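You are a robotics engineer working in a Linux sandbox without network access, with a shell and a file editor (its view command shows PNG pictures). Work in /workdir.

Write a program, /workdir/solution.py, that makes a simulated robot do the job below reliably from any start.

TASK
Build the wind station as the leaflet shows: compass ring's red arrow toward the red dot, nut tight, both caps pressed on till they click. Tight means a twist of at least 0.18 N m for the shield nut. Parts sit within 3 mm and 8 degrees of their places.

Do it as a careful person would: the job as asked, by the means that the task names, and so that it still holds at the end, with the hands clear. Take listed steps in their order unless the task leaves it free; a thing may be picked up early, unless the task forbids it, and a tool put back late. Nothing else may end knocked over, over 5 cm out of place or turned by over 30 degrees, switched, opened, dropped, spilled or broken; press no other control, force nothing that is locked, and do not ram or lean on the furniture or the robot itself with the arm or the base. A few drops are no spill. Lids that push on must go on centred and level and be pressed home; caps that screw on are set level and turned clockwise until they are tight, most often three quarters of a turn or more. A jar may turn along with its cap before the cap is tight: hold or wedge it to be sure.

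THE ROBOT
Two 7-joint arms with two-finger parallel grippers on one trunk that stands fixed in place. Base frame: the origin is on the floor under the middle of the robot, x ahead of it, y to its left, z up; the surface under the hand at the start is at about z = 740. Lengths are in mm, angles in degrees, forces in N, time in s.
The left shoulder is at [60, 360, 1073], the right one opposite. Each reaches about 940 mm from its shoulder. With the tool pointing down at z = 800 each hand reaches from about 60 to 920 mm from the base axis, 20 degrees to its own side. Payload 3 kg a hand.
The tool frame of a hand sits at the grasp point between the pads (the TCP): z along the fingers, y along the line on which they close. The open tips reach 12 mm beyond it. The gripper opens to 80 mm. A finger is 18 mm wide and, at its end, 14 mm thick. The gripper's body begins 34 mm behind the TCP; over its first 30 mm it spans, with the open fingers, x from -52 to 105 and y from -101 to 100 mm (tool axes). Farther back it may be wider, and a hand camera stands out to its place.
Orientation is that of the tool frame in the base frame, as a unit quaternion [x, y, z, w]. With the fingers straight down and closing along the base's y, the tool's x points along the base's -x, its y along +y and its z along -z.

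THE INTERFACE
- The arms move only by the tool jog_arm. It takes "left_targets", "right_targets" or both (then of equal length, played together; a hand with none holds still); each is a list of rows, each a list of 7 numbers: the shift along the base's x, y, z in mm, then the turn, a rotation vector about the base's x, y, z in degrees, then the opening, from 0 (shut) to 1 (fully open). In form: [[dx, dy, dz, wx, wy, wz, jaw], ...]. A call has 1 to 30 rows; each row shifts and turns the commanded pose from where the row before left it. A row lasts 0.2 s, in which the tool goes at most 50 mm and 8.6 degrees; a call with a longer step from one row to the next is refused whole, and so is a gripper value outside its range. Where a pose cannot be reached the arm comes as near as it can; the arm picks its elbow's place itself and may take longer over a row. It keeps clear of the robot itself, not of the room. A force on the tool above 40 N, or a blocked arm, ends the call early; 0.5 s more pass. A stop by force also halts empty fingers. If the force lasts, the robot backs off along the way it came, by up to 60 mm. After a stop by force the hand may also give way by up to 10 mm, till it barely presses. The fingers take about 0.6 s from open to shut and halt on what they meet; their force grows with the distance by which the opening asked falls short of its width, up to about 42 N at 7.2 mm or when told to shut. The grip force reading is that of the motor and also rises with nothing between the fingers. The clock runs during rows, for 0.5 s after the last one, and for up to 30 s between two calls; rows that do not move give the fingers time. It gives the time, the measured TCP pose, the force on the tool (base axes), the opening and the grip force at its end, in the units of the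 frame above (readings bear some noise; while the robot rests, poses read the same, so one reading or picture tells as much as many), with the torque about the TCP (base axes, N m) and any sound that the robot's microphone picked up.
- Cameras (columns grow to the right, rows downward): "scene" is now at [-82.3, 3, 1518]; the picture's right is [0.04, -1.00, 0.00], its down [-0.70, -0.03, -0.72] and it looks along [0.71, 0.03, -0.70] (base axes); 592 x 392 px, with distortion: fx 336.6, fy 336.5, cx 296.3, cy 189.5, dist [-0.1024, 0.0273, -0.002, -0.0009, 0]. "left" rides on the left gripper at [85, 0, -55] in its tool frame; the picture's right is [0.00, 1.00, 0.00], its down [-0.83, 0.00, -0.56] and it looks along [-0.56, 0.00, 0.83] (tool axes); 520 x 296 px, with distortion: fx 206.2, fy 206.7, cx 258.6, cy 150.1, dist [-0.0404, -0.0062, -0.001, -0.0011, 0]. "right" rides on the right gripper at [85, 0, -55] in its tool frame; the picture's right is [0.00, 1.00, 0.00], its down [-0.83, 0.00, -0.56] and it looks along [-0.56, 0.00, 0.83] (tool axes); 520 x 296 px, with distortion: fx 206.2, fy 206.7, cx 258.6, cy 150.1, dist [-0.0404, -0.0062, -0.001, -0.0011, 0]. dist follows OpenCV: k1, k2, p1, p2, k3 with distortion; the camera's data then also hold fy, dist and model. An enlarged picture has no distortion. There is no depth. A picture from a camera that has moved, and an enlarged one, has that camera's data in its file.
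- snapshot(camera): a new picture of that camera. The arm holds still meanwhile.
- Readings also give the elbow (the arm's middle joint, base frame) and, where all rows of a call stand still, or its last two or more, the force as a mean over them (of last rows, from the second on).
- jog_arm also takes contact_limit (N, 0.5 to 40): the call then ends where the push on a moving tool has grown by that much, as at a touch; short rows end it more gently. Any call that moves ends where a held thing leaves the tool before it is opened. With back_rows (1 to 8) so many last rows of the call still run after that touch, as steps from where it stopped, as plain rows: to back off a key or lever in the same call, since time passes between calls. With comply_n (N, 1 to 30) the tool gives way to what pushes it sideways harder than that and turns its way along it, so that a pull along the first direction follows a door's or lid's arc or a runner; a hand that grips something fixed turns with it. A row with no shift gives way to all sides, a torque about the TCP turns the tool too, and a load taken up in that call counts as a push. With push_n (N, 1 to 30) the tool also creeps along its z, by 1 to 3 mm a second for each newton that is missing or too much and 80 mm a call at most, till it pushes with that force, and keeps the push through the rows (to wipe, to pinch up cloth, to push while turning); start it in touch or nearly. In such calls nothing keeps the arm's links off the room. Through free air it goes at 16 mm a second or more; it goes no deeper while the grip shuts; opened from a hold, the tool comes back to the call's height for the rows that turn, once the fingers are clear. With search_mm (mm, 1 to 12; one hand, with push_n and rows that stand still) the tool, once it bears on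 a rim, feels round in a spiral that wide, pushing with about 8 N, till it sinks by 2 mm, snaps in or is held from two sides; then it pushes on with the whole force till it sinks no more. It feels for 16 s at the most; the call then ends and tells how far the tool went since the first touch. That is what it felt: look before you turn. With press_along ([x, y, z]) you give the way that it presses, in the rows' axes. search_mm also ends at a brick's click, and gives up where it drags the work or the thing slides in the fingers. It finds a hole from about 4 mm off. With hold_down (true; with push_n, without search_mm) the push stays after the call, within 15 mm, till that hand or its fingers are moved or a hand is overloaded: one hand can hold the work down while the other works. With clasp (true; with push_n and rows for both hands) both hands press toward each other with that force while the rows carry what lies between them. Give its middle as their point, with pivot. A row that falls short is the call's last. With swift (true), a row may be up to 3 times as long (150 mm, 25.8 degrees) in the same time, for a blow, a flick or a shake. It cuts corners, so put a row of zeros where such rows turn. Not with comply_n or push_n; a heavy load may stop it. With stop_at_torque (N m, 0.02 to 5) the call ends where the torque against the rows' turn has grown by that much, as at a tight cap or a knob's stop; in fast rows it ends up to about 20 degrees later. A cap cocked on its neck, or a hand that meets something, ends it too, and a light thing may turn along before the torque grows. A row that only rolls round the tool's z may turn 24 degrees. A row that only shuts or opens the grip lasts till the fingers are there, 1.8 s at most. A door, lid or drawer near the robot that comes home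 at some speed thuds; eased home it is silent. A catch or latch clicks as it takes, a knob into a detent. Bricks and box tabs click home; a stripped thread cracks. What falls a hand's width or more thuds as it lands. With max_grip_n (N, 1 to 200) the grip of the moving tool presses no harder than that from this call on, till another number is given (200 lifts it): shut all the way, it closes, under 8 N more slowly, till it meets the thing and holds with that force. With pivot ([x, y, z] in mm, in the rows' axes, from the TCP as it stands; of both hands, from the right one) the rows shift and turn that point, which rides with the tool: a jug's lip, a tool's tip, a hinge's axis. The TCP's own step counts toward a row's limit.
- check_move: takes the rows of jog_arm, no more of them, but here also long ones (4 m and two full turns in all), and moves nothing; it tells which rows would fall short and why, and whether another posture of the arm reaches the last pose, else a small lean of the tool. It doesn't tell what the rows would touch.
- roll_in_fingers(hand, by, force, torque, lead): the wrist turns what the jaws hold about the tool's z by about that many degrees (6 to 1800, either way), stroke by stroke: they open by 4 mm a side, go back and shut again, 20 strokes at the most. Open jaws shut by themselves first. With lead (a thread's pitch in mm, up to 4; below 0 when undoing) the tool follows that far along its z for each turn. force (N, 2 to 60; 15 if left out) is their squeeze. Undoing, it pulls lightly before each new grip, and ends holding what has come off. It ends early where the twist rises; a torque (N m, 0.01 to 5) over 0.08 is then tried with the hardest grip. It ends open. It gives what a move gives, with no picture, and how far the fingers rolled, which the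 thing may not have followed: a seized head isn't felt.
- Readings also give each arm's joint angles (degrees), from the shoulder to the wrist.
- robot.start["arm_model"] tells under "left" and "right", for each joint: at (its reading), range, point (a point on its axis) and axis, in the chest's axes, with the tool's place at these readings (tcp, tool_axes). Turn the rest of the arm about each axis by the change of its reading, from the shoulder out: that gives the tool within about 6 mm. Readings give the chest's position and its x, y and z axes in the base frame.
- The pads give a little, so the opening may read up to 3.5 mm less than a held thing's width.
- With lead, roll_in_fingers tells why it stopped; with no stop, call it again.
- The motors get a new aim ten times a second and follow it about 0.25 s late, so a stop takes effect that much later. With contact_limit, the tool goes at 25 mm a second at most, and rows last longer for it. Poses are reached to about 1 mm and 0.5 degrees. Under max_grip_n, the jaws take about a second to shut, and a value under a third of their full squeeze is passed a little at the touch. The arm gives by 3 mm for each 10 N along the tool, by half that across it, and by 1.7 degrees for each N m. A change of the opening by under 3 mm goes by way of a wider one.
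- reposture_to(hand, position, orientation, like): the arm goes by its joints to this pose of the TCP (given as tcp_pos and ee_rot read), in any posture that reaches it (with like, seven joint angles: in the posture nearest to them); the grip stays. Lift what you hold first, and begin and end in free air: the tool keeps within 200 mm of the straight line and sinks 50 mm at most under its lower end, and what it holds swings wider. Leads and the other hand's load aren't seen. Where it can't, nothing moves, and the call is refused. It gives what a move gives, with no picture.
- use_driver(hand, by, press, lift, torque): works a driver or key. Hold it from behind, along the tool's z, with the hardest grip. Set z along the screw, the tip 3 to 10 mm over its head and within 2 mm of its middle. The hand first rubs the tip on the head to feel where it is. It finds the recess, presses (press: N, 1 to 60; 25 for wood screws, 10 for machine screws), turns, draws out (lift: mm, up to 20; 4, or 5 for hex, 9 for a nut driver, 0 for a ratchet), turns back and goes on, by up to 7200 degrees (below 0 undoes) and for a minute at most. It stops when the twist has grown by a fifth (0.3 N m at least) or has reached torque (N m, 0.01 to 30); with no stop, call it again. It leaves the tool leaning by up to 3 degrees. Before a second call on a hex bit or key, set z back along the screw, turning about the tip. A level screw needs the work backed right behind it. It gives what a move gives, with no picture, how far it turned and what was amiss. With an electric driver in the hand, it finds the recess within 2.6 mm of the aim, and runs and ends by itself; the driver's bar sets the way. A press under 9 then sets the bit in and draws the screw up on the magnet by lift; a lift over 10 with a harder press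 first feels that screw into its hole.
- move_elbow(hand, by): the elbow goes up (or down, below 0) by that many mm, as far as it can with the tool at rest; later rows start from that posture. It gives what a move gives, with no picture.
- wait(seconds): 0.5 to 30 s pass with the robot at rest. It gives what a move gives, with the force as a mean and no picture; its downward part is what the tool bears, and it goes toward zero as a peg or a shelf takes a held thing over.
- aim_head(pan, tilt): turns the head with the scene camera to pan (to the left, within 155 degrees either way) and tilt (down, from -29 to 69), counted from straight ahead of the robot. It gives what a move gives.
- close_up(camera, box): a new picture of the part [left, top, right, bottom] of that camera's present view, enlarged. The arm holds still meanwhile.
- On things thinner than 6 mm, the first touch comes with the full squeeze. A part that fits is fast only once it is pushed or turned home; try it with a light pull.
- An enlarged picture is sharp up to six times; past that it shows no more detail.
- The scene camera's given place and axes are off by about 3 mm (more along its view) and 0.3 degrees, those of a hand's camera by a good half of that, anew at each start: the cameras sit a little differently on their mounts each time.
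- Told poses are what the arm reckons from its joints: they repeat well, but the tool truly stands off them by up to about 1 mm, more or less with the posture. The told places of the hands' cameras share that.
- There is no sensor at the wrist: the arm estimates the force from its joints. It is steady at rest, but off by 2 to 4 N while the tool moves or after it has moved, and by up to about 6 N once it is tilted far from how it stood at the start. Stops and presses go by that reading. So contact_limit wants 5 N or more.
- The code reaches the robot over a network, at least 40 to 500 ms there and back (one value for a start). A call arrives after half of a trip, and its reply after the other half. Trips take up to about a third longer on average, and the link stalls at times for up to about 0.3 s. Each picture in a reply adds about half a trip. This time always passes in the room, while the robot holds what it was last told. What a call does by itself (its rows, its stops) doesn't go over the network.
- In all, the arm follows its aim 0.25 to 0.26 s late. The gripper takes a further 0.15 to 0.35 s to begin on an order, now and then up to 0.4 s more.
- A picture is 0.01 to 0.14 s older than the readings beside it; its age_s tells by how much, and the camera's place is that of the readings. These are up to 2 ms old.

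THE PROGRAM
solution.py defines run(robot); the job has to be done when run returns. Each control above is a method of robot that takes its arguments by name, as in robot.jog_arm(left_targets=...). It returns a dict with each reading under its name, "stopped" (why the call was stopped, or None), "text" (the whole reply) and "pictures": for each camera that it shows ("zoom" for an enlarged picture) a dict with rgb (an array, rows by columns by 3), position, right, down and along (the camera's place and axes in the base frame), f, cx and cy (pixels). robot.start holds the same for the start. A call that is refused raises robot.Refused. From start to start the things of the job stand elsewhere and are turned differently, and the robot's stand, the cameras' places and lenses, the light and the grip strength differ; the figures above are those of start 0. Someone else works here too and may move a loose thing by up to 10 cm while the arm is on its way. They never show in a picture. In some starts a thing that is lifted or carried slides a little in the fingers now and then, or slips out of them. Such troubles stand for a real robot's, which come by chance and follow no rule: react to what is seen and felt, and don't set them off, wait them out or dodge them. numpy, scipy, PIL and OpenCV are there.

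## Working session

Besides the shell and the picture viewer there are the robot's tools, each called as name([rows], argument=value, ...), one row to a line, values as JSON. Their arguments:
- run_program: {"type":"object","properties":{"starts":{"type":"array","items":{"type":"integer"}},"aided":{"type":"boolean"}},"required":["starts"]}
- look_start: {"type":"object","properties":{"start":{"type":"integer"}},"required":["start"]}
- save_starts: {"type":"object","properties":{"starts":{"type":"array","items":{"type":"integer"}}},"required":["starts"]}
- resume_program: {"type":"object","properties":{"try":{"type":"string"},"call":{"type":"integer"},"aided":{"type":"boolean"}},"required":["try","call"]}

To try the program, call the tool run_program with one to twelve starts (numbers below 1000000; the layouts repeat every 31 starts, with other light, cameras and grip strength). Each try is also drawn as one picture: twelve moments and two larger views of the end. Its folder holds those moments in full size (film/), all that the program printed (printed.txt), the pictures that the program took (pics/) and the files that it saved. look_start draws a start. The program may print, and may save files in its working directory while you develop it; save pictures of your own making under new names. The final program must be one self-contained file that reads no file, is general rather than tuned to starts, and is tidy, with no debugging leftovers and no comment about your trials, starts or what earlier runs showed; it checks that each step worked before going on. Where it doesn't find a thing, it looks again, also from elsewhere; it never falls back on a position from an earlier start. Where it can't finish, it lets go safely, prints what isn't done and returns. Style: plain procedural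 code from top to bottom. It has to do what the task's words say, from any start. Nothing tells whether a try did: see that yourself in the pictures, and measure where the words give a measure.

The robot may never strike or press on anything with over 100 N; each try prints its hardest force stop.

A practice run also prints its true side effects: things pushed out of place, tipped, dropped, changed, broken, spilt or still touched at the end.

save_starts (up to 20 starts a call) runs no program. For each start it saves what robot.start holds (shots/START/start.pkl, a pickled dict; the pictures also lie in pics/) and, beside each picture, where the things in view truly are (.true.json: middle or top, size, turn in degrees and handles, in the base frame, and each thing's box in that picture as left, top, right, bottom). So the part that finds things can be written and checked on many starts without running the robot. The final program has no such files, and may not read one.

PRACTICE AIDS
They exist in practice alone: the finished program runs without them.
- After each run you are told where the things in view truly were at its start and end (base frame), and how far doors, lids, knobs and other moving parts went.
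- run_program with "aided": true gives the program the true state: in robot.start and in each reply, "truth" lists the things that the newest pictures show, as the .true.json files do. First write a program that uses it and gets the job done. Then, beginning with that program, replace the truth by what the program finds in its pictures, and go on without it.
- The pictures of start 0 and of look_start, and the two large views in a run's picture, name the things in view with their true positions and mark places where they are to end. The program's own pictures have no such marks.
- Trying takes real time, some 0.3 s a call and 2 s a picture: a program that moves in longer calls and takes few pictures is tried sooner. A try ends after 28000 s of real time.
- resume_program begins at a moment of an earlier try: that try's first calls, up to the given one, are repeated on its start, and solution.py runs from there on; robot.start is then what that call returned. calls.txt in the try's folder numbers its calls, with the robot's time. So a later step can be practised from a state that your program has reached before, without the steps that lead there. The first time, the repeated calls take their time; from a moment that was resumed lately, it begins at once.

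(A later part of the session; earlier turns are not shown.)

```bash
cd /workdir && cat src/h_stray.py
```

```text
# ---------------------------------------------------------------- finding a part that has fallen

# The colours that a kind may show, besides its own, on sides that are turned up only when it has fallen.
SHADES = {"bearing": ("steel",), "shield nut": ("dark",), "rotor hub": ("dark",), "vane hub": ("navy",),
          "pointer": ("navy",), "tail": ("navy",)}
LOOKOUTS = [("right", 860, -170), ("left", 860, 130), ("right", 660, -300), ("left", 660, 300)]


def shades_mask(view, kind):
    return colour_mask(view, LOOKS[kind][0] + SHADES.get(kind, ()))


def look_down(job, hand, place, spot, margin):
    """A close-up of the spot, from as near to over the place as the arm gets without folding up or stretching."""
    shoulder = job["shoulder"][hand][:2]
    line = place[:2] - shoulder
    for reach in np.arange(max(length(line), 570), 0, -8):
        pose = leaning([*shoulder + reach * line / length(line), TABLE + 170], outward(job, hand, spot), 34)
        if spare_reach(job, hand, pose) > 15:
            break
    travel(job, hand, pose, FULL_GAP)
    view = close_up(job, hand, [spot], margin)
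    return tinted(view, balanced(view))


def odd_spots(job, view, kind):
    """Where the view shows a patch of the kind's colour and size that no known thing accounts for; likeliest first."""
    supports = of_kind(job["things"], *HOLDER.values()) + [job["beam"]]
    posts = shape(MODELS["beam"]["solids"][1:]), job["beam"]["pose"]
    own = colour_mask(view, LOOKS[kind][0]) > widened(covered(view, obstacles(job, *supports) + [posts]), 4)
    shaded = shades_mask(view, kind) > widened(covered(view, obstacles(job)), 5)
    odd = np.float32(np.maximum(own, 0.5 * shaded) * (1 - widened(covered(view, view["screens"]), 8)))
    ground = np.mgrid[TABLE_FRONT - 20:1030:2, -650:650:2, TABLE + 14:TABLE + 15][..., 0].transpose(1, 2, 0)
    plan, radius = cv2.remap(odd, np.float32(project(view, ground)), None, cv2.INTER_LINEAR), MODELS[kind]["radius"]
    bumps, spots = cv2.GaussianBlur(plan, (0, 0), radius / 4) - cv2.GaussianBlur(plan, (0, 0), radius / 1.5), []
    while len(spots) < 3 and bumps.max() > 0.07:
        spots.append(ground.reshape(-1, 3)[bumps.argmax()])
        bumps[length(ground - spots[-1]) < radius + 20] = 0
    return spots


def rough_poses(model, period, view, maps, facing, slack):
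    """For each side that the model may turn to the camera, the poses near facing that match the view best."""
    offsets, poses = lattice(1.5 * slack, *28 * facing[:3, :2].T), []
    spins = [facing @ turn(z=angle) @ inverse(facing) for angle in range(0, 360, 8)]
    for polar in range(0, 181, 15):
        for azimuth in np.arange(0, max(period, 1), 20 / max(np.sin(np.radians(polar)), 0.05)):
            pose = facing @ turn(y=polar) @ turn(z=azimuth) @ shift(*-model["middle"])
            edges = visible_edges(model, pose, view, 3 * slack * pixels_per_mm(view, facing[:3, 3]))
            scores = np.array([edge_scores(view, maps, carried(spin, edges), offsets) for spin in spins])
            poses += [shift(*offsets[scores[k].argmax()]) @ spins[k] @ pose for k in scores.max(1).argsort()[-3:]]
    return poses


def locate(job, kind, views, spot):
    """Fits a part that may lie any way up to several views of a spot. Gives its pose, or None."""
    model, twins = MODELS[kind], as_bodies(of_kind(job["things"], kind))
    facing = shift(*spot) @ toward(spot - views[0]["pose"][:3, 3])
    slack, scale = 0.5 + model["radius"] / 45, pixels_per_mm(views[0], spot)
    maps = [edge_maps(view, slack * scale,
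                      widened(np.uint8(shades_mask(view, kind) > widened(covered(view, twins), 10)), 6))
            for view in views]
    poses = rough_poses(model, LOOKS[kind][1], views[0], maps[0], facing, slack)
    offsets, ranked = lattice(1.5 * slack, *(facing[:3, :3] * [slack, slack, 30]).T), []
    for pose in poses:
        scores = sum(edge_scores(view, layers, visible_edges(model, pose, view, 2 * slack * scale), offsets)
                     for view, layers in zip(views, maps))
        ranked.append((scores.max(), shift(*offsets[scores.argmax()]) @ pose))
    views, fits = [dict(view, screens=view["screens"] + screens_near(job, spot)) for view in views], [(0.35, None)]
    for _, pose in sorted(ranked, key=lambda entry: -entry[0])[:16]:
        for reach in (2 * slack, 1.0):
            pose, support = refine(model, pose, views, (5, 5, 5, 15, 15, 15), reach)
        if clearance([(model, pose)], as_bodies(station(job)) + twins + [TABLE_TOP]) > -3.5:
            evidence = (support - 0.4) * np.sqrt(len(visible_edges(model, pose, views[0])[0]))
            fits.append((evidence, raised(pose, max(TABLE - lowest([(model, pose)]), 0))))
    return max(fits, key=lambda fit: fit[0])[1]


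def examine(job, kind, spot):
    """Looks at a spot from three sides. Adds the part to the known things, and tells whether it lies there."""
    hand = "left" if spot[1] > 0 else "right"
    places = carried(shift(*spot) @ turn(z=outward(job, hand, spot)), [[-110, 0, 0], [-30, 110, 0], [-30, -110, 0]])
    pose = locate(job, kind, [look_down(job, hand, place, spot, MODELS[kind]["radius"] + 28) for place in places], spot)
    if pose is not None:
        job["things"].append({"kind": kind, "pose": pose, "doubted": True})
    return pose is not None


def find_stray(job, kind, overview):
    """Examines the odd spots of the overview, then those that the hands' cameras find, till a part turns up."""
    for hand, x, y in [(None, 0, 0)] + LOOKOUTS:
        view = look_down(job, hand, [x - 40, y], np.array([x, y, TABLE]), 300) if hand else overview
        if any(examine(job, kind, spot) for spot in odd_spots(job, view, kind)):
            return


# ---------------------------------------------------------------- taking it up and turning it over

MEETING = (680.0, 0.0, TABLE + 260)
NARROW = 9.0


def across(radius, z, frame=np.eye(4)):
    points = carried(frame, circle(radius, z, 24))
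    return list(zip(points[:12], points[12:]))


def hub_pinches(arms):
    pairs = [(SOCKET_X, -8.35, 9), (SOCKET_X, 8.35, 9)], [(SOCKET_X, 0, 0), (SOCKET_X, 0, SOCKET_Z)]
    return ([carried(turn(z=angle), pair) for pair in pairs for angle in range(0, 360, 360 // arms)]
            + [((0, 0, 0), (0, 0, 23.9))] + across(9.35, 19.5))


# For each kind: pairs of opposite points by which it can be held in any position, in order of choice.
PLUG = [((-4, 0, -12), (4, 0, -12)), ((0, 0, -PEG), (0, 0, 11)), ((0, -6.4, 5.5), (0, 6.4, 5.5)),
        ((0, -4, -12), (0, 4, -12))]
PINCHES = {
    "shield plate": across(9.5, 17) + across(31, 1.5), "shield roof": across(9.5, 17) + across(36, 1.5),
    "shield nut": across(14.7, 10) + [((0, 0, 0), (0, 0, 16))], "compass ring": across(29, 3),
    "bearing": across(11, 2) + [((0, 0, 0), (0, 0, 7))], "cap": across(10.5, 3) + [((0, 0, 0), (0, 0, 15.7))],
    "rotor hub": hub_pinches(3), "vane hub": hub_pinches(2),
    "scoop": PLUG + across(20.85, 3, CUP_AXIS),
    "pointer": PLUG + across(5.8, 29, NOSE_AXIS) + [((-6.4, 0, 5.5), (48.5, 0, 5.5))],
    "tail": PLUG + [((55, -1.5, 18), (55, 1.5, 18)), ((54, 0, 0.4), (54, 0, 44.4)), ((-6.4, 0, 8), (62.6, 0, 5))],
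}


def all_holds(job, hand, part, seat):
    """The ways to hold a part. Each names the hands in which it suits: to mount an arm, or to stand up another part."""
    kind = part["kind"]
    if kind in HUB:
        ways = [dict(plan, suits=[hand]) for plan in grip_plans(job, hand, part, seat) if plan["at seat"] > 7]
    else:
        ways = [{"grip": grip_pose(point, angle, lean), "width": width, "suits": list(SIDE)}
                for point, width, _, turns in GRIPS[kind] for lean in (15, 30, 0) for angle in turns]
    ways = [dict(way, pinch=PINCH, rank=0) for way in ways]
    body = [(MODELS[kind], np.eye(4))]
    for rank, pair in enumerate(np.array(PINCHES[kind])):
        for (first, second), angle in itertools.product((pair, pair[::-1]), ANY):
            grip = shift(*pair.mean(0)) @ toward(second - first) @ turn(x=90) @ turn(y=angle) @ shift(z=-6)
            width = length(second - first)
            if clearance(hand_bodies(grip, width + 3) + hand_bodies(grip @ shift(z=-18), width + 8), body, 1) > 0:
                ways.append({"grip": grip, "width": width, "suits": [], "pinch": np.array([0, 0, 6.0]),
                             "rank": rank / len(PINCHES[kind])})
    return ways


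def times_tried(job, pose):
    """How often a hand has already come to the present part at about this pose."""
    return sum(length(step_between(pose, spent) / [1, 1, 1, 3, 3, 3]) < 12 for spent in job["spent"])


def ways_to_lift(job, part, ways):
    """The tool poses within reach that pinch a lying part, also a little askew, as (cost, hand, way, pose)."""
    options = []
    for way in ways:
        exact = part["pose"] @ way["grip"] @ shift(*way["pinch"])
        roll = np.degrees(np.arctan2(exact[2, 1], -exact[2, 2]))
        if tilt_of(exact) < 120 or abs(roll) > 40:
            continue
        for level, swivel, lift in itertools.product({0, round(roll / 2), round(roll)}, (0, 12, -12), (0, 1.5, 3, -3)):
            pose = nudged(exact @ turn(x=level), [0, 0, lift, 0, 0, swivel]) @ shift(*-way["pinch"])
            touches = carried(inverse(pose) @ exact, [[0, way["width"] / 2, 0], [0, -way["width"] / 2, 0]])
            askew = np.hypot(level, swivel)
            if askew > 22 or touches[:, 2].max() > 9.5:
                continue
            cost = askew / 8 + max(touches[:, 2].max() - 8, 0) + 2 * way["rank"] + (180 - tilt_of(pose)) / 45
            cost += 10 * times_tried(job, pose)
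            options += [(cost + 4 * (hand not in way["suits"]), hand, way, pose) for hand in SIDE
                        if min(ease(job, hand, pose), ease(job, hand, pose @ shift(z=-45))) > 4]
    return sorted(options, key=lambda option: option[0])


def swept(pose, gap):
    """The room that a hand needs to come up to the pose along its fingers."""
    return [body for back in (0, 20, 45) for body in hand_bodies(pose @ shift(z=-back), gap)]


def meeting(job, grips):
    """A pose of the part at which both hands reach their grips on it; or None."""
    between, middle = (grips["right"] - grips["left"])[:3, 2], (grips["right"] + grips["left"])[:3, 3] / 2
    poses = [shift(*MEETING) @ turn(y=angle) @ turn(x=-90) @ inverse(toward(between)) @ shift(*-middle)
             for angle in ANY]
    comfort = [min(min(120 - abs(attitude(job, hand, pose @ grip)[2] - 190), spare_reach(job, hand, pose @ grip),
                       40 + 150 * (pose @ grip)[:3, 2] @ [0.5, 0, -0.87]) for hand, grip in grips.items())
               for pose in poses]
    return poses[np.argmax(comfort)] if max(comfort) > 0 else None


def plan_pass(job, hand, grip, width, ways):
    """A way that suits the other hand, with its fingers across those of this one, and the part's pose for that."""
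    giving, best = hand_bodies(grip, width) + swept(grip, width + NARROW), (1.0, None, None)
    for way in ways:
        relative = inverse(grip) @ way["grip"]
        if OTHER[hand] in way["suits"] and relative[2, 2] < 0.1 and abs(relative[1, 1]) < 0.3 and best[0] < 5:
            taking = hand_bodies(way["grip"], way["width"]) + swept(way["grip"], opening_for(way["width"]))
            room, pose = clearance(taking, giving, 5), meeting(job, {hand: grip, OTHER[hand]: way["grip"]})
            if room > best[0] and pose is not None:
                best = room, way, pose
    return best[1:]


def choose_lift(job, part, ways, bodies):
    """The cheapest way to lift the part that keeps the hand off the table and the bodies: (hand, way, pose) or None."""
    least, best, passes = np.inf, None, {}
    for cost, hand, way, pose in ways_to_lift(job, part, ways):
        moving = swept(pose, way["width"] + NARROW)
        room = clearance(moving, bodies, min(2 * (lowest(moving) - TABLE - 1.2), 4)) if cost < least else 0
        if room > 0.5:
            if hand not in way["suits"] and (hand, id(way)) not in passes:
                passes[hand, id(way)] = plan_pass(job, hand, way["grip"], way["width"], ways)[0]
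            cost += 4 - room + 7 * (passes.get((hand, id(way)), way) is None)
            if cost < least:
                least, best = cost, (hand, way, pose)
    return best


def sight_load(job, hand, play_of_turn):
    """Finds the load, which may have turned by that much in the fingers, with this hand's camera. Gives its pose."""
    load = job["load"]
    model, holder = MODELS[load["kind"]], tool_pose(job, load["hand"])
    view = close_up(job, hand, carried(holder @ load["held"], model["corners"]), 10)
    view["screens"] += hand_bodies(holder, job["now"][load["hand"] + "_width"]) * (hand != load["hand"])
    poses = [inverse(view["tool"]) @ holder @ turn(*angles) @ load["held"]
             for angles in lattice(6, *play_of_turn * np.eye(3))]
    pose, support = search(model, poses, in_tool_frame(view), 8, (3, 3, 3, 6, 6, 6), tries=12)
    if support < 0.33 or not holds(job, load):
        raise Mishap(f"the {load['kind']} does not sit in the fingers as it should")
    return view["tool"] @ pose


def hand_over(job, way, pose):
    """Holds the load out at the pose, and takes it in that way with the other hand."""
    load = job["load"]
    giver, taker = load["hand"], OTHER[load["hand"]]
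    move(job, giver, at_level(job["aim"][giver], MEETING[2]))
    travel(job, giver, pose @ inverse(load["held"]))
    near = pose @ way["grip"] @ shift(z=-65)
    move(job, taker, shift(y=90 * SIDE[taker]) @ near, near, gap=FULL_GAP)
    pose = sight_load(job, taker, 6)
    move(job, taker, pose @ way["grip"] @ shift(z=-45))
    grasp(job, taker, dict(load, pose=pose), pose @ way["grip"], way["width"], opening_for(way["width"]))
    back = job["aim"][giver] @ shift(z=-65)
    move(job, giver, back, shift(y=90 * SIDE[giver]) @ back, gap=load["width"] + NARROW, stride=15)
    travel(job, taker, leaning([620, 300 * SIDE[taker], MEETING[2]], 40 * SIDE[taker], 15))
    job["load"]["held"] = inverse(tool_pose(job, taker)) @ sight_load(job, taker, 12)


def rough_holds(job, part):
    """The free tool poses at which the fingers straddle some piece of a part, however askew: (merit, hand, gap, pose)."""
    for solid, hand, lean, aside, roll in itertools.product(MODELS[part["kind"]]["solids"], SIDE, range(10, 60, 10),
                                                            range(-50, 51, 25), ANY):
        points = carried(part["pose"], solid)
        tool = leaning(points.mean(0), outward(job, hand, points[0]) + aside, lean) @ turn(z=roll) @ shift(z=-5)
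        gap = np.ptp(points @ tool[:3, 1]) + 7
        rise = max(TABLE + 2 - lowest(hand_bodies(tool, gap)), 0)
        tool = raised(tool, rise)
        if gap < 38 and rise < 6 and ease(job, hand, tool) > 2 and not times_tried(job, tool):
            room = clearance(swept(tool, gap), obstacles(job), 3)
            if room > 0.8:
                yield room - gap / 10 - lean / 40, hand, gap, tool


def plan_drag(job, part):
    """A rough hold on a part with the shift that draws it best into the open; or None."""
    bodies, x = obstacles(job, part), carried(part["pose"], MODELS[part["kind"]]["middle"])[0]
    options, plans = sorted(rough_holds(job, part), key=lambda option: -option[0])[:40], [(-np.inf, None)]
    for line in circle(1, 0, 16):
        free = [option[1:] for option in options]
        for way in np.arange(10, 151, 10)[:, None] * line:
            room = clearance(as_bodies([part], raised(shift(*way), 3)), bodies, 80)
            free = [(hand, gap, tool) for hand, gap, tool in free
                    if room > -4 and merit(job, hand, shift(*way) @ tool, gap, bodies) > 1]
            if free and length(way) > 15 and x + way[0] > TABLE_FRONT + 90:
                plans.append((room - max(x + way[0] - 720, 0) / 2, (*free[0], way)))
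    return max(plans, key=lambda plan: plan[0])[1]


def come_to_stray(job, hand, part, goal, gap):
    """Brings the open fingers near their goal at a lying part. Gives the goal as the camera sees it from there."""
    travel(job, hand, goal @ shift(z=-45), gap)
    job["spent"].append(goal)
    return at_level(follow(job, hand, [part], 4, (2, 2, 0.3, 0.3, 0.3, 0.3)) @ goal, goal[2, 3])


def make_room(job, part, ways):
    """Draws a part that no hand can lift into the open, or else slides away a rack that is in the hand's way."""
    drag = plan_drag(job, part)
    if drag:
        hand, gap, tool, way = drag
        move(job, hand, come_to_stray(job, hand, part, tool, gap), stride=5, contact_limit=9)
        set_gap(job, hand, 0, max_grip_n=15)
        feel(job, hand, shift(*way) @ job["aim"][hand], stride=5, contact_limit=7)
        return set_gap(job, hand, gap, max_grip_n=200)
    for hand, kind in (("left", "scoop rack"), ("right", "vane rack")):
        for rack in of_kind(job["things"], kind):
            group = [rack] + in_rack(job, rack)
            lift = choose_lift(job, part, ways, obstacles(job, *group))
            if lift:
                needed = swept(lift[2], opening_for(lift[1]["width"]))
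                return slide_rack(job, hand, rack, lambda change: clearance(as_bodies(group, change), needed) > 8)


def take_stray(job, hand, part, seat):
    """Lifts a part that lies anyhow, and passes it on if that helps. Tells whether it is then held as it suits."""
    ways = all_holds(job, hand, part, seat)
    lift = choose_lift(job, part, ways, obstacles(job))
    if not lift:
        make_room(job, part, ways)
        raise Mishap(f"the {part['kind']} lay where no hand could lift it")
    hand, way, goal = lift
    goal = come_to_stray(job, hand, part, goal, way["width"] + NARROW)
    grasp(job, hand, part, goal, way["width"], way["width"] + NARROW)
    move(job, hand, raised(job["aim"][hand], 10), raised(goal, 10) @ shift(z=-45), stride=6, contact_limit=12)
    askew = length(step_between(goal, part["pose"] @ way["grip"])[3:]) + 5
    held = job["load"]["held"] = inverse(tool_pose(job, hand)) @ sight_load(job, hand, (askew, 24, askew))
    if hand not in way["suits"]:
        way, pose = plan_pass(job, hand, inverse(held), way["width"], ways)
        if way:
            hand_over(job, way, pose)
    return bool(way)


# ---------------------------------------------------------------- looking at everything

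def find_base(job, view):
    """Finds the beam in the head camera's view; if it is new or has moved, measures it with a hand's camera."""
    old, pose, support = job["beam"] and job["beam"]["pose"], None, 0
    if job["beam"]:
        pose, support = search(MODELS["beam"], [old @ turn(z=angle) for angle in (0, -2, 2, -4, 4)],
                               dict(view, screens=as_bodies(job["mounted"])), 15, (4, 4, 0, 0, 0, 1))
        if support > 0.35 and length(step_between(old, pose) * [1, 1, 0, 0, 0, 2.4]) < 4:
            return
    if support <= 0.35:
        pose, support = find_beam(view)
    if support < 0.25:
        raise Mishap("the base is not in sight")
    if job["beam"]:
        displace(job["mounted"], pose @ inverse(old))
    job["beam"] = {"kind": "beam", "pose": pose}
    view["pose"] = measure_beam(job) @ view["pose"]
    job["fix"]["scene"] = inverse(job["mount"]["scene"]) @ view["pose"]


def find_hub(job, hub):
    """Finds how a hub is turned, however far it has swung."""
    hand, axis, group = "left" if hub["kind"] == "rotor hub" else "right", hub["pose"][:3, 3], on_hub(job, hub)
    view = look_down(job, hand, axis - [70, 0, 0], axis + [0, 0, 20], 90)
    pose, _ = search(assembly(as_bodies(group)), [hub["pose"] @ turn(z=angle) for angle in range(0, 360, 2)], view, 4,
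                     (2, 2, 0, 0, 0, 5), tries=8)
    displace(group, pose @ inverse(hub["pose"]))
    follow(job, hand, group, 3, (1, 1, 0, 0, 0, 5), range(-6, 7, 3))


def find_offered(job):
    """Looks whether the part that was last brought to a seat has stayed there, or is stuck on the way down to it."""
    offer = job["offered"]
    kind, period, seat = offer["kind"], LOOKS[offer["kind"]][1], offer["pose"]
    if kind in HUB:
        seat = of_kind(job["mounted"], HUB[kind])[0]["pose"] @ seat
    else:
        seat = job["beam"]["pose"] @ seat
    spot = raised(seat, offer["entry"] / 2)[:3, 3]
    views = [look_down(job, offer["hand"], spot + place, spot, 2 * MODELS[kind]["radius"])
             for place in ([-90, 0, 0], [-60, 80 * SIDE[offer["hand"]], 0])]
    views = [dict(view, screens=view["screens"] + screens_near(job, spot)) for view in views]
    turns = range(-9, 10, 3) if kind in HUB else range(0, max(period, 1), 5)
    poses = [raised(seat, height) @ turn(z=angle) for height in np.arange(-1, offer["entry"] + 4, 3) for angle in turns]
    spread = 2, 2, 4, 3, 3, 5 * (period > 0)
    pose, support = refine(MODELS[kind], search(MODELS[kind], poses, views[0], 2, spread, tries=8)[0], views, spread)
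    if support > 0.45 and kind != "cap" and sits_on(kind, pose, seat):
        take_as_mounted(job, {"kind": kind, "pose": shift(*seat[:3, 3]) @ turn(z=yaw_of(pose))})
    elif support > 0.45:
        return [{"kind": kind, "pose": pose, "doubted": True}]
    return []


def trusted(job, part):
    """Whether a sighting from afar will do: not where a grip has failed, nor at a new place for a part that was lost."""
    for old in of_kind(job["things"], part["kind"]):
        if length((old["pose"] - part["pose"])[:3, 3]) < 9:
            return not old["doubted"]
    return part["kind"] != job["lifted"]


def missing(things):
    return [kind for kind in KIT for _ in range(KIT[kind] - len(of_kind(things, kind)))]


def survey(job):
    """Parks the arms, and finds the station and all that is not mounted yet."""
    for hand in SIDE:
        park(job, hand)
    view = joined([close_up(job, "scene", [[x, y, TABLE]], 140) for x in (670, 920) for y in (350, -30, -410)])
    find_base(job, view)
    for hub in of_kind(job["mounted"], *HUB.values()):
        find_hub(job, hub)
    stuck = find_offered(job) if job["offered"] else []
    known = as_bodies(station(job) + stuck)
    holders = take_stock(view, ["scoop rack", "tray"], known)
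    holders += take_stock(view, ["vane rack"], known + as_bodies(holders))
    for holder in holders:
        holder["pose"] = holder["pose"] @ turn(z=180 * (abs(yaw_of(holder["pose"])) > 90))
    parts = take_stock(view, missing(job["mounted"] + stuck), known)
    job["things"] = [part for part in parts if trusted(job, part)] + stuck + holders
    for kind in missing(job["mounted"] + job["things"]):
        find_stray(job, kind, view)
```

```bash
cd /workdir && cat src/a_geom.py src/b_models.py src/c_fit.py
```

```text
"""Builds the wind station in the order of the leaflet.

Every part has a small model made of convex solids. The head camera finds the parts by colour, the hand
cameras fit the models' edges to close-ups, and the hands lean outward so that they reach the far posts.
Lengths are in mm, angles in degrees, poses are 4 x 4 matrices in the base frame.
"""
import functools
import itertools

import cv2
import numpy as np
from scipy.spatial import ConvexHull
from scipy.spatial.transform import Rotation

TABLE, TABLE_FRONT = 740.0, 550.0


class Mishap(Exception):
    """A step did not go as it should have."""


# ---------------------------------------------------------------- poses

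def shift(x=0.0, y=0.0, z=0.0):
    pose = np.eye(4)
    pose[:3, 3] = x, y, z
    return pose


def turn(x=0.0, y=0.0, z=0.0):
    pose = np.eye(4)
    pose[:3, :3] = cv2.Rodrigues(np.radians([x, y, z]))[0]
    return pose


def about(point, angle):
    """A turn round the upright line through the point."""
    return shift(*point) @ turn(z=angle) @ shift(*-point)


def toward(direction):
    """A turn that brings the z axis into the direction."""
    return turn(z=bearing_of(direction)) @ turn(y=np.degrees(np.arctan2(length(direction[:2]), direction[2])))


def raised(pose, height):
    return shift(z=height) @ pose


def at_level(pose, z):
    return raised(pose, max(z - pose[2, 3], 0))


def upright(pose):
    return shift(*pose[:3, 3]) @ turn(z=yaw_of(pose))


def inverse(pose):
    return np.linalg.inv(pose)


def carried(pose, points):
    return np.asarray(points, float) @ pose[:3, :3].T + pose[:3, 3]


def nudged(pose, step):
    """The pose shifted by step[:3] and turned about its own origin by step[3:], both in base axes."""
    moved = turn(*step[3:]) @ pose
    moved[:3, 3] = pose[:3, 3] + step[:3]
    return moved


def step_between(start, end):
    spin = Rotation.from_matrix(end[:3, :3] @ start[:3, :3].T).as_rotvec(degrees=True)
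    return np.r_[end[:3, 3] - start[:3, 3], spin]


def wrapped(angle, period=360.0):
    return (angle + period / 2) % period - period / 2


def bearing_of(vector):
    return np.degrees(np.arctan2(vector[1], vector[0]))


def yaw_of(pose):
    return bearing_of(pose[:2, 0])


def tilt_of(pose):
    return np.degrees(np.arccos(np.clip(pose[2, 2], -1, 1)))


def length(vector):
    return np.linalg.norm(vector, axis=-1)


# ---------------------------------------------------------------- shapes

def circle(radius, z, sides=40):
    angle = np.arange(sides) * 2 * np.pi / sides
    return np.c_[radius * np.cos(angle), radius * np.sin(angle), np.full(sides, float(z))]


def lathe(*profile):
    return np.vstack([circle(radius, z) for radius, z in profile])


def oblong(x0, x1, half, z):
    return np.array([[x0, -half, z], [x1, -half, z], [x1, half, z], [x0, half, z]], float)


def square(half, z, x=0.0):
    return oblong(x - half, x + half, half, z)


def block(x0, x1, half, z0, z1):
    return np.vstack([oblong(x0, x1, half, z0), oblong(x0, x1, half, z1)])


def shape(solids, marks=()):
    """A model from the corners of convex solids and from closed lines that are drawn on them."""
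    corners, edges, sides, planes = [], [], [], []
    for points in solids:
        hull = ConvexHull(points)
        first = sum(map(len, corners))
        for face, (triangle, neighbours) in enumerate(zip(hull.simplices, hull.neighbors)):
            for k, other in enumerate(neighbours):
                normals = hull.equations[[face, other], :3]
                if face < other and normals[0] @ normals[1] < 0.99999:
                    edges.append(first + np.delete(triangle, k))
                    sides.append(normals)
        corners.append(points)
        planes.append(np.unique(hull.equations.round(5), axis=0))
    for points in marks:
        index = sum(map(len, corners)) + np.arange(len(points))
        edges += list(np.c_[index, np.roll(index, 1)])
        sides += [np.zeros((2, 3))] * len(points)
        corners.append(points)
    corners, edges, sides = np.vstack(corners), np.array(edges), np.array(sides)
    skin = np.vstack([np.linspace(start, end, int(length(end - start) / 5) + 2) for start, end in corners[edges]])
    middle = (corners.min(0) + corners.max(0)) / 2
    return {"corners": corners, "edges": edges, "sides": sides, "planes": planes, "solids": solids, "marks": marks,
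            "sharp": (sides[:, 0] * sides[:, 1]).sum(1) < 0.8, "low": corners.min(0), "high": corners.max(0),
            "middle": middle, "radius": length(corners - middle).max(),
            "skin": skin[np.unique((skin / 3).round(), axis=0, return_index=True)[1]]}


def assembly(bodies):
    """One model of several (model, pose) pairs, in the frame of the first."""
    back = inverse(bodies[0][1])
    return shape(*([carried(back @ pose, points) for model, pose in bodies for points in model[key]]
                   for key in ("solids", "marks")))


def lowest(bodies):
    return min(carried(pose, model["corners"])[:, 2].min() for model, pose in bodies)


def distance_to(model, points, cap):
    """How far the nearest of the points, given in the model's frame, stays outside it; cap at the most."""
    near = points[((points > model["low"] - cap) & (points < model["high"] + cap)).all(1)]
    if len(near) == 0:
        return cap
    return min((near @ planes[:, :3].T + planes[:, 3]).max(1).min(initial=cap) for planes in model["planes"])


def clearance(movers, bodies, cap=10.0):
    """The least room between two lists of (model, pose); below zero where they overlap."""
    for mover, place in movers:
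        for model, pose in bodies:
            apart = length(carried(place, mover["middle"]) - carried(pose, model["middle"]))
            if apart < mover["radius"] + model["radius"] + cap:
                relative = inverse(pose) @ place
                cap = min(cap, distance_to(model, carried(relative, mover["skin"]), max(cap, 0)),
                          distance_to(mover, carried(inverse(relative), model["skin"]), max(cap, 0)))
    return cap

# ---------------------------------------------------------------- the kit

POST_X = 135.0
SOCKET_X, SOCKET_Z = 25.5, 17.9
PEG = 13.2
CUP_AXIS, NOSE_AXIS = shift(45.8, 0, 5.3) @ turn(x=-90), shift(z=5.5) @ turn(y=90)


def dish_shape(radius):
    return shape([lathe((radius, 0), (radius, 2), (0.69 * radius, 9)), lathe((9.5, 9), (9.5, 23))], [circle(3.2, 23)])


def nut_shape():
    return shape([lathe((8, 0), (8, 6)), lathe((14.7, 6), (14.7, 15), (14.0, 16))],
                 [circle(3.2, 16), circle(4, 0)])


def ring_shape():
    arrows = [np.array([[14, -8, 10], [28, 0, 10], [14, 8, 10]], float)]
    arrows += [carried(turn(z=angle), [[18, -3, 10], [27, 0, 10], [18, 3, 10]]) for angle in (90, 180, 270)]
    return shape([lathe((29, 0), (29, 10))], [square(11.25, 10), square(12, 0)] + arrows)


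def bearing_shape():
    return shape([lathe((10.5, 0), (11, 0.6), (11, 6.4), (10.5, 7))],
                 [circle(radius, z) for radius in (9, 6.1) for z in (0, 7)] + [circle(4.2, 7), circle(5, 0)])


def cap_shape():
    return shape([lathe((10.5, 0), (10.5, 11.9), (7, 14.3), (3, 15.7))], [circle(4.4, 0)])


def hub_shape(arms):
    solids, marks = [lathe((9.35, 0), (9.35, 23.9))], [circle(4.15, 23.9), circle(5, 0)]
    for angle in np.arange(arms) * 360 / arms:
        solids += [carried(turn(z=angle), block(SOCKET_X - 8.35, SOCKET_X + 8.35, 8.35, 0, SOCKET_Z)),
                   carried(turn(z=angle), block(0, SOCKET_X, 5, 0.2, 13.7))]
        marks.append(carried(turn(z=angle), square(4.35, SOCKET_Z, SOCKET_X)))
    return shape(solids, marks)


def arm_shape(solids, marks=()):
    """A part that plugs into a hub: a square head over a peg, and whatever reaches out from it along x."""
    return shape([block(-6.4, 6.4, 6.4, 0, 11), block(-4, 4, 4, -PEG, 0)] + solids, marks)


def scoop_shape():
    return arm_shape([block(0, 28, 2.45, 3, 8), carried(CUP_AXIS, lathe((20.85, 3.15), (8.8, -16.2), (0.5, -18.5)))])


def pointer_shape():
    return arm_shape([carried(NOSE_AXIS, lathe((3, 6.4), (3, 24))),
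                      carried(NOSE_AXIS, lathe((5.8, 24), (5.8, 32.2), (0.5, 48.5)))])


def tail_shape():
    fin = ((6.4, 2.9), (6.4, 10.5), (61.6, 0), (70.5, 44.4), (46.7, 44.4))
    return arm_shape([np.array([[x, y, z] for y in (-1.5, 1.5) for x, z in fin])])


def post_solids(x):
    """The post that stands at x on the beam; its pin comes last."""
    spindle = lathe((4, 66), (4, 105.8), (3, 108))
    solids = {-POST_X: [lathe((20.3, 24), (19.5, 34), (13, 65.5)), spindle],
              0: [lathe((14, 24), (14, 30)), lathe((3, 30), (3, 114.8), (2, 116))],
              POST_X: [lathe((20, 24), (20, 38)), block(-11, 11, 11, 38, 65), spindle]}
    return [solid + [x, 0, 0] for solid in solids[x]]


def beam_shape():
    posts = [solid for x in (-POST_X, 0, POST_X) for solid in post_solids(x)]
    return shape([block(-168.5, 168.5, 43, 0, 22.8)] + posts, [circle(5, 24) + [POST_X, -37, 0]])


@functools.lru_cache
def finger_shape(opening):
    """Both fingers in the tool frame."""
    arc = np.radians([0, 22.5, 45, 67.5, 90])
    profile = [(8.75, -5.35)] + list(zip(4.45 + 4.3 * np.cos(arc), 7.7 + 4.3 * np.sin(arc)))
    halves = [[(x, y, z) for x, z in profile for y in layer] for layer in ((0, 9.2), (9.2, 14.1))]
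    halves.append([(8.75, 8, -5.35), (8.75, 14.6, -5.35), (10, 17.5, -22.9), (10, 25.5, -22.9)])
    return shape([np.array([[flip * x, side * (opening / 2 + y), z] for x, y, z in half for flip in (1, -1)])
                  for half in halves for side in (1, -1)])


def hand_shape():
    """The gripper's body, its camera and the wrist in the tool frame."""
    body = np.vstack([oblong(-15, 15, 92, -34), oblong(-20, 20, 101, -42), oblong(-32, 32, 101, -100)])
    stalk = np.array([[x, y, z] for y in (-16, 16) for x, z in ((78, -62), (78, -82), (30, -88), (30, -100))], float)
    return shape([body, stalk, block(76, 110, 16, -82, -47), block(-52, -27, 17, -82, -43),
                  block(-50, 50, 50, -250, -100)])


HAND = hand_shape()
TABLE_TOP = shape([block(TABLE_FRONT, 1300, 800, -100, 0)]), shift(z=TABLE)
WORKSPACE = shape([block(TABLE_FRONT + 8, 1150, 610, 0, 30)]), shift(z=TABLE)
MODELS = {
    "beam": beam_shape(), "shield plate": dish_shape(31), "shield roof": dish_shape(36), "shield nut": nut_shape(),
    "compass ring": ring_shape(), "bearing": bearing_shape(), "cap": cap_shape(), "rotor hub": hub_shape(3),
    "vane hub": hub_shape(2), "scoop": scoop_shape(), "pointer": pointer_shape(), "tail": tail_shape(),
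    "scoop rack": shape([block(-110, 110, 22, 0, 30)]), "vane rack": shape([block(-55, 55, 22, 0, 30)]),
    "tray": shape([block(-100, 100, 25, 0, 10)]),
}


# ---------------------------------------------------------------- fitting models to pictures

def camera_pose(picture):
    pose = np.eye(4)
    axes = np.c_[picture["right"], picture["down"], picture["along"]]
    pose[:3, :3] = Rotation.from_matrix(axes).as_matrix()
    pose[:3, 3] = picture["position"]
    return pose


def as_view(picture, pose, screens=()):
    """A close-up with its camera's pose and the (model, pose) pairs that may stand in front of things."""
    rgb = np.asarray(picture["rgb"], np.float32)
    tone = np.log(cv2.GaussianBlur(rgb, (0, 0), 0.9) + 60) * 100
    grain = np.median(length(tone[2::3, ::3] - tone[:-2:3, ::3])) / 2
    return {"rgb": rgb, "tone": tone, "faint": 0.7 + 1.5 * grain, "pose": pose, "f": picture["f"],
            "centre": np.array([picture["cx"], picture["cy"]]), "screens": list(screens)}


def project(view, points):
    local = carried(inverse(view["pose"]), points)
    return view["centre"] + view["f"] * local[..., :2] / np.maximum(local[..., 2:], 1.0)


def on_level(view, pixel, z):
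    ray = view["pose"][:3, :3] @ np.r_[(np.asarray(pixel) - view["centre"]) / view["f"], 1.0]
    return view["pose"][:3, 3] + ray * (z - view["pose"][2, 3]) / ray[2]


def in_frame(view, pixels, margin=3):
    size = np.array(view["rgb"].shape[1::-1])
    return ((pixels >= margin) & (pixels <= size - 1 - margin)).all(-1)


def hidden(eye, points, bodies):
    """Which points lie behind one of the bodies, seen from the eye."""
    behind = np.zeros(len(points), bool)
    for model, pose in bodies:
        back = inverse(pose)
        start = carried(back, points)
        rays = carried(back, eye) - start
        far = length(rays)
        rays /= far[:, None]
        for planes in model["planes"]:
            height = start @ planes[:, :3].T + planes[:, 3] + 0.04
            rate = rays @ planes[:, :3].T
            cross = -height / np.where(np.abs(rate) < 1e-9, 1e-9, rate)
            enter = np.where(rate <= -1e-9, cross, 0).max(1, initial=0)
            leave = np.where(rate > -1e-9, cross, np.inf).min(1)
            behind |= enter < np.minimum(leave, far)
    return behind


def visible_edges(model, pose, view, spacing=4.0):
    """Evenly spaced points on the edges that the view should show, and a second point a little farther along each."""
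    eye = view["pose"][:3, 3]
    corners = carried(pose, model["corners"])
    rays = carried(inverse(pose), eye) - model["corners"][model["edges"][:, 0]]
    facing = np.einsum("esk,ek->es", model["sides"], rays) >= 0
    start, end = corners[model["edges"][np.where(model["sharp"], facing.any(1), facing[:, 0] != facing[:, 1])].T]
    spans = np.minimum(length(project(view, end) - project(view, start)), 3000)
    ends = np.cumsum(spans)
    along = np.arange(spacing / 2, ends[-1], spacing)
    index = np.searchsorted(ends, along)
    lines = (end - start)[index]
    points = end[index] - lines * ((ends[index] - along) / spans[index])[:, None]
    keep = np.flatnonzero(in_frame(view, project(view, points)))
    keep = keep[~hidden(eye, points[keep], [(model, pose)] + view["screens"])]
    return np.stack([points, points + 0.001 * lines])[:, keep]


def outline(view, edges):
    """The edge points, their pixels and the edges' normals in the picture."""
    pixels, farther = project(view, edges)
    tangent = farther - pixels
    return edges[0], pixels, np.c_[-tangent[:, 1], tangent[:, 0]] / (length(tangent)[:, None] + 1e-12)


def nearest_edges(view, pixels, normals, reach):
    """For each pixel, the way along its normal to the likeliest edge, and how clear that edge is (0 to 1)."""
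    steps = np.arange(-np.ceil(reach) - 2, np.ceil(reach) + 3)
    spots = pixels[:, None] + steps[:, None] * normals[:, None]
    tangents = (normals @ [[0, -1], [1, 0]])[:, None]
    profile = np.mean([cv2.remap(view["tone"], (spots + k * tangents).astype(np.float32), None, cv2.INTER_LINEAR,
                                 borderMode=cv2.BORDER_REPLICATE) for k in (-3, -1.5, 0, 1.5, 3)], axis=0)
    slope = length(profile[:, 2:] - profile[:, :-2]) / 2
    before, here, after = slope[:, :-2], slope[:, 1:-1], slope[:, 2:]
    clear = here ** 2 / (here ** 2 + view["faint"] ** 2) * ((here >= before) & (here > after))
    best = (clear * here ** 0.25 * np.exp(-(steps[2:-2] / reach) ** 2)).argmax(1)
    peak = np.arange(len(best)), best
    fine = 0.5 * (after[peak] - before[peak]) / np.maximum(2 * here[peak] - before[peak] - after[peak], 1e-6)
    return steps[2:-2][best] + np.clip(fine, -0.5, 0.5), clear[peak]


def pixels_per_mm(view, point):
    return view["f"] / carried(inverse(view["pose"]), point)[2]


def refine(model, pose, views, spread, reach=1.5):
    """Draws the model's edges onto those of the views. Gives the pose and the share of edges that were found.

    spread tells how far the pose may be off: three shifts and three turns in base axes, 0 for what is known.
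    """
    guess, free = pose, np.flatnonzero(spread)
    prior = 1 / np.asarray(spread, float)[free]
    support = 0.0
    for window in (reach, reach, 0.6 * reach, 0.35 * reach, 0.3, 0.25, 0.25):
        rows, errors, found = [np.diag(prior)], [step_between(pose, guess)[free] * prior], [np.zeros(10)]
        for view in views:
            points, pixels, normals = outline(view, visible_edges(model, pose, view))
            if len(points) == 0:
                continue
            scale = pixels_per_mm(view, points.mean(0))
            span = max(window * scale, 2.0)
            way, clear = nearest_edges(view, pixels, normals, span)
            slopes = np.stack([((project(view, points + 0.01 * axis) - pixels) * normals).sum(1) / 0.01
                               for axis in np.eye(3)], 1)
            slopes = np.c_[slopes, np.radians(np.cross(points - pose[:3, 3], slopes))]
            weight = 0.5 * clear / (1 + (2 * way / span) ** 2)
            rows.append(slopes[:, free] * weight[:, None])
            errors.append(way * weight)
            found.append(clear * (np.abs(way) < max(1.0, 0.2 * scale)))
        step = np.zeros(6)
        step[free] = np.linalg.lstsq(np.vstack(rows), np.concatenate(errors), rcond=None)[0]
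        pose, support = nudged(pose, step), np.concatenate(found).mean()
    return pose, support


def widened(image, pixels):
    size = 2 * int(round(pixels)) + 1
    return cv2.dilate(image, cv2.getStructuringElement(cv2.MORPH_ELLIPSE, (size, size)))


def edge_maps(view, slack, weight=1):
    """How clear an edge of each of eight directions lies within slack pixels of each pixel; with a border of zeros."""
    tone = cv2.GaussianBlur(view["tone"], (0, 0), 0.8)
    right, down = cv2.Sobel(tone, -1, 1, 0) / 8, cv2.Sobel(tone, -1, 0, 1) / 8
    xx, yy, xy = (right * right).sum(2), (down * down).sum(2), (right * down).sum(2)
    layers = [weight * np.maximum((xx - yy) * np.cos(double) + 2 * xy * np.sin(double), 0)
              / (xx + yy + 2 * view["faint"] ** 2) for double in np.arange(8) * np.pi / 4]
    return np.stack([np.pad(cv2.GaussianBlur(widened(np.float32(layer), slack), (0, 0), max(slack / 2, 0.5)), 1)
                     for layer in layers])


def edge_scores(view, maps, edges, offsets):
    """For each of the offsets, the share of the shifted edge points that lie on a like edge of the maps."""
    points, _, normals = outline(view, edges)
    direction = np.round(np.arctan2(normals[:, 1], normals[:, 0]) * 8 / np.pi).astype(np.int32) % 8
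    back, (_, high, wide) = inverse(view["pose"]), maps.shape
    lens = np.array([[view["f"], 0, view["centre"][0] + 1.5], [0, view["f"], view["centre"][1] + 1.5], [0, 0, 1]])
    places, shifts = np.float32(lens @ carried(back, points).T), np.float32(lens @ back[:3, :3] @ offsets.T)
    x, y, z = places[:, :, None] + shifts[:, None]
    column, row = np.int32(x / z).clip(0, wide - 1), np.int32(y / z).clip(0, high - 1)
    return maps.take((direction[:, None] * high + row) * wide + column).sum(0) / (len(points) + 10)


def lattice(pitch, *spans):
    """Offsets on a grid that reaches both ways along each of the span vectors."""
    rows = [np.linspace(-span, span, 2 * int(np.ceil(length(span) / pitch - 1e-6)) + 1) for span in spans]
    return np.array([sum(steps) for steps in itertools.product(*rows)])


def search(model, poses, view, span, spread, axes=(0, 1), tries=3):
    """The best fit among the poses, each shifted by up to span along two base axes."""
    scale = pixels_per_mm(view, poses[0][:3, 3])
    pitch = max(span / 12, 1.5 / scale)
    maps, offsets = edge_maps(view, 0.5 * pitch * scale), lattice(pitch, *span * np.eye(3)[list(axes)])
    ranked = []
    for pose in poses:
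        scores = edge_scores(view, maps, visible_edges(model, pose, view, max(3.0, 1.3 * scale)), offsets)
        for _ in range(2):
            best = scores.argmax()
            ranked.append((scores[best], shift(*offsets[best]) @ pose))
            scores[length(offsets - offsets[best]) < 2.5 * pitch] = 0
    ranked.sort(key=lambda entry: -entry[0])
    return max((refine(model, pose, [view], spread, max(1.2 * pitch, 1.0)) for _, pose in ranked[:tries]),
               key=lambda fit: fit[1])
```

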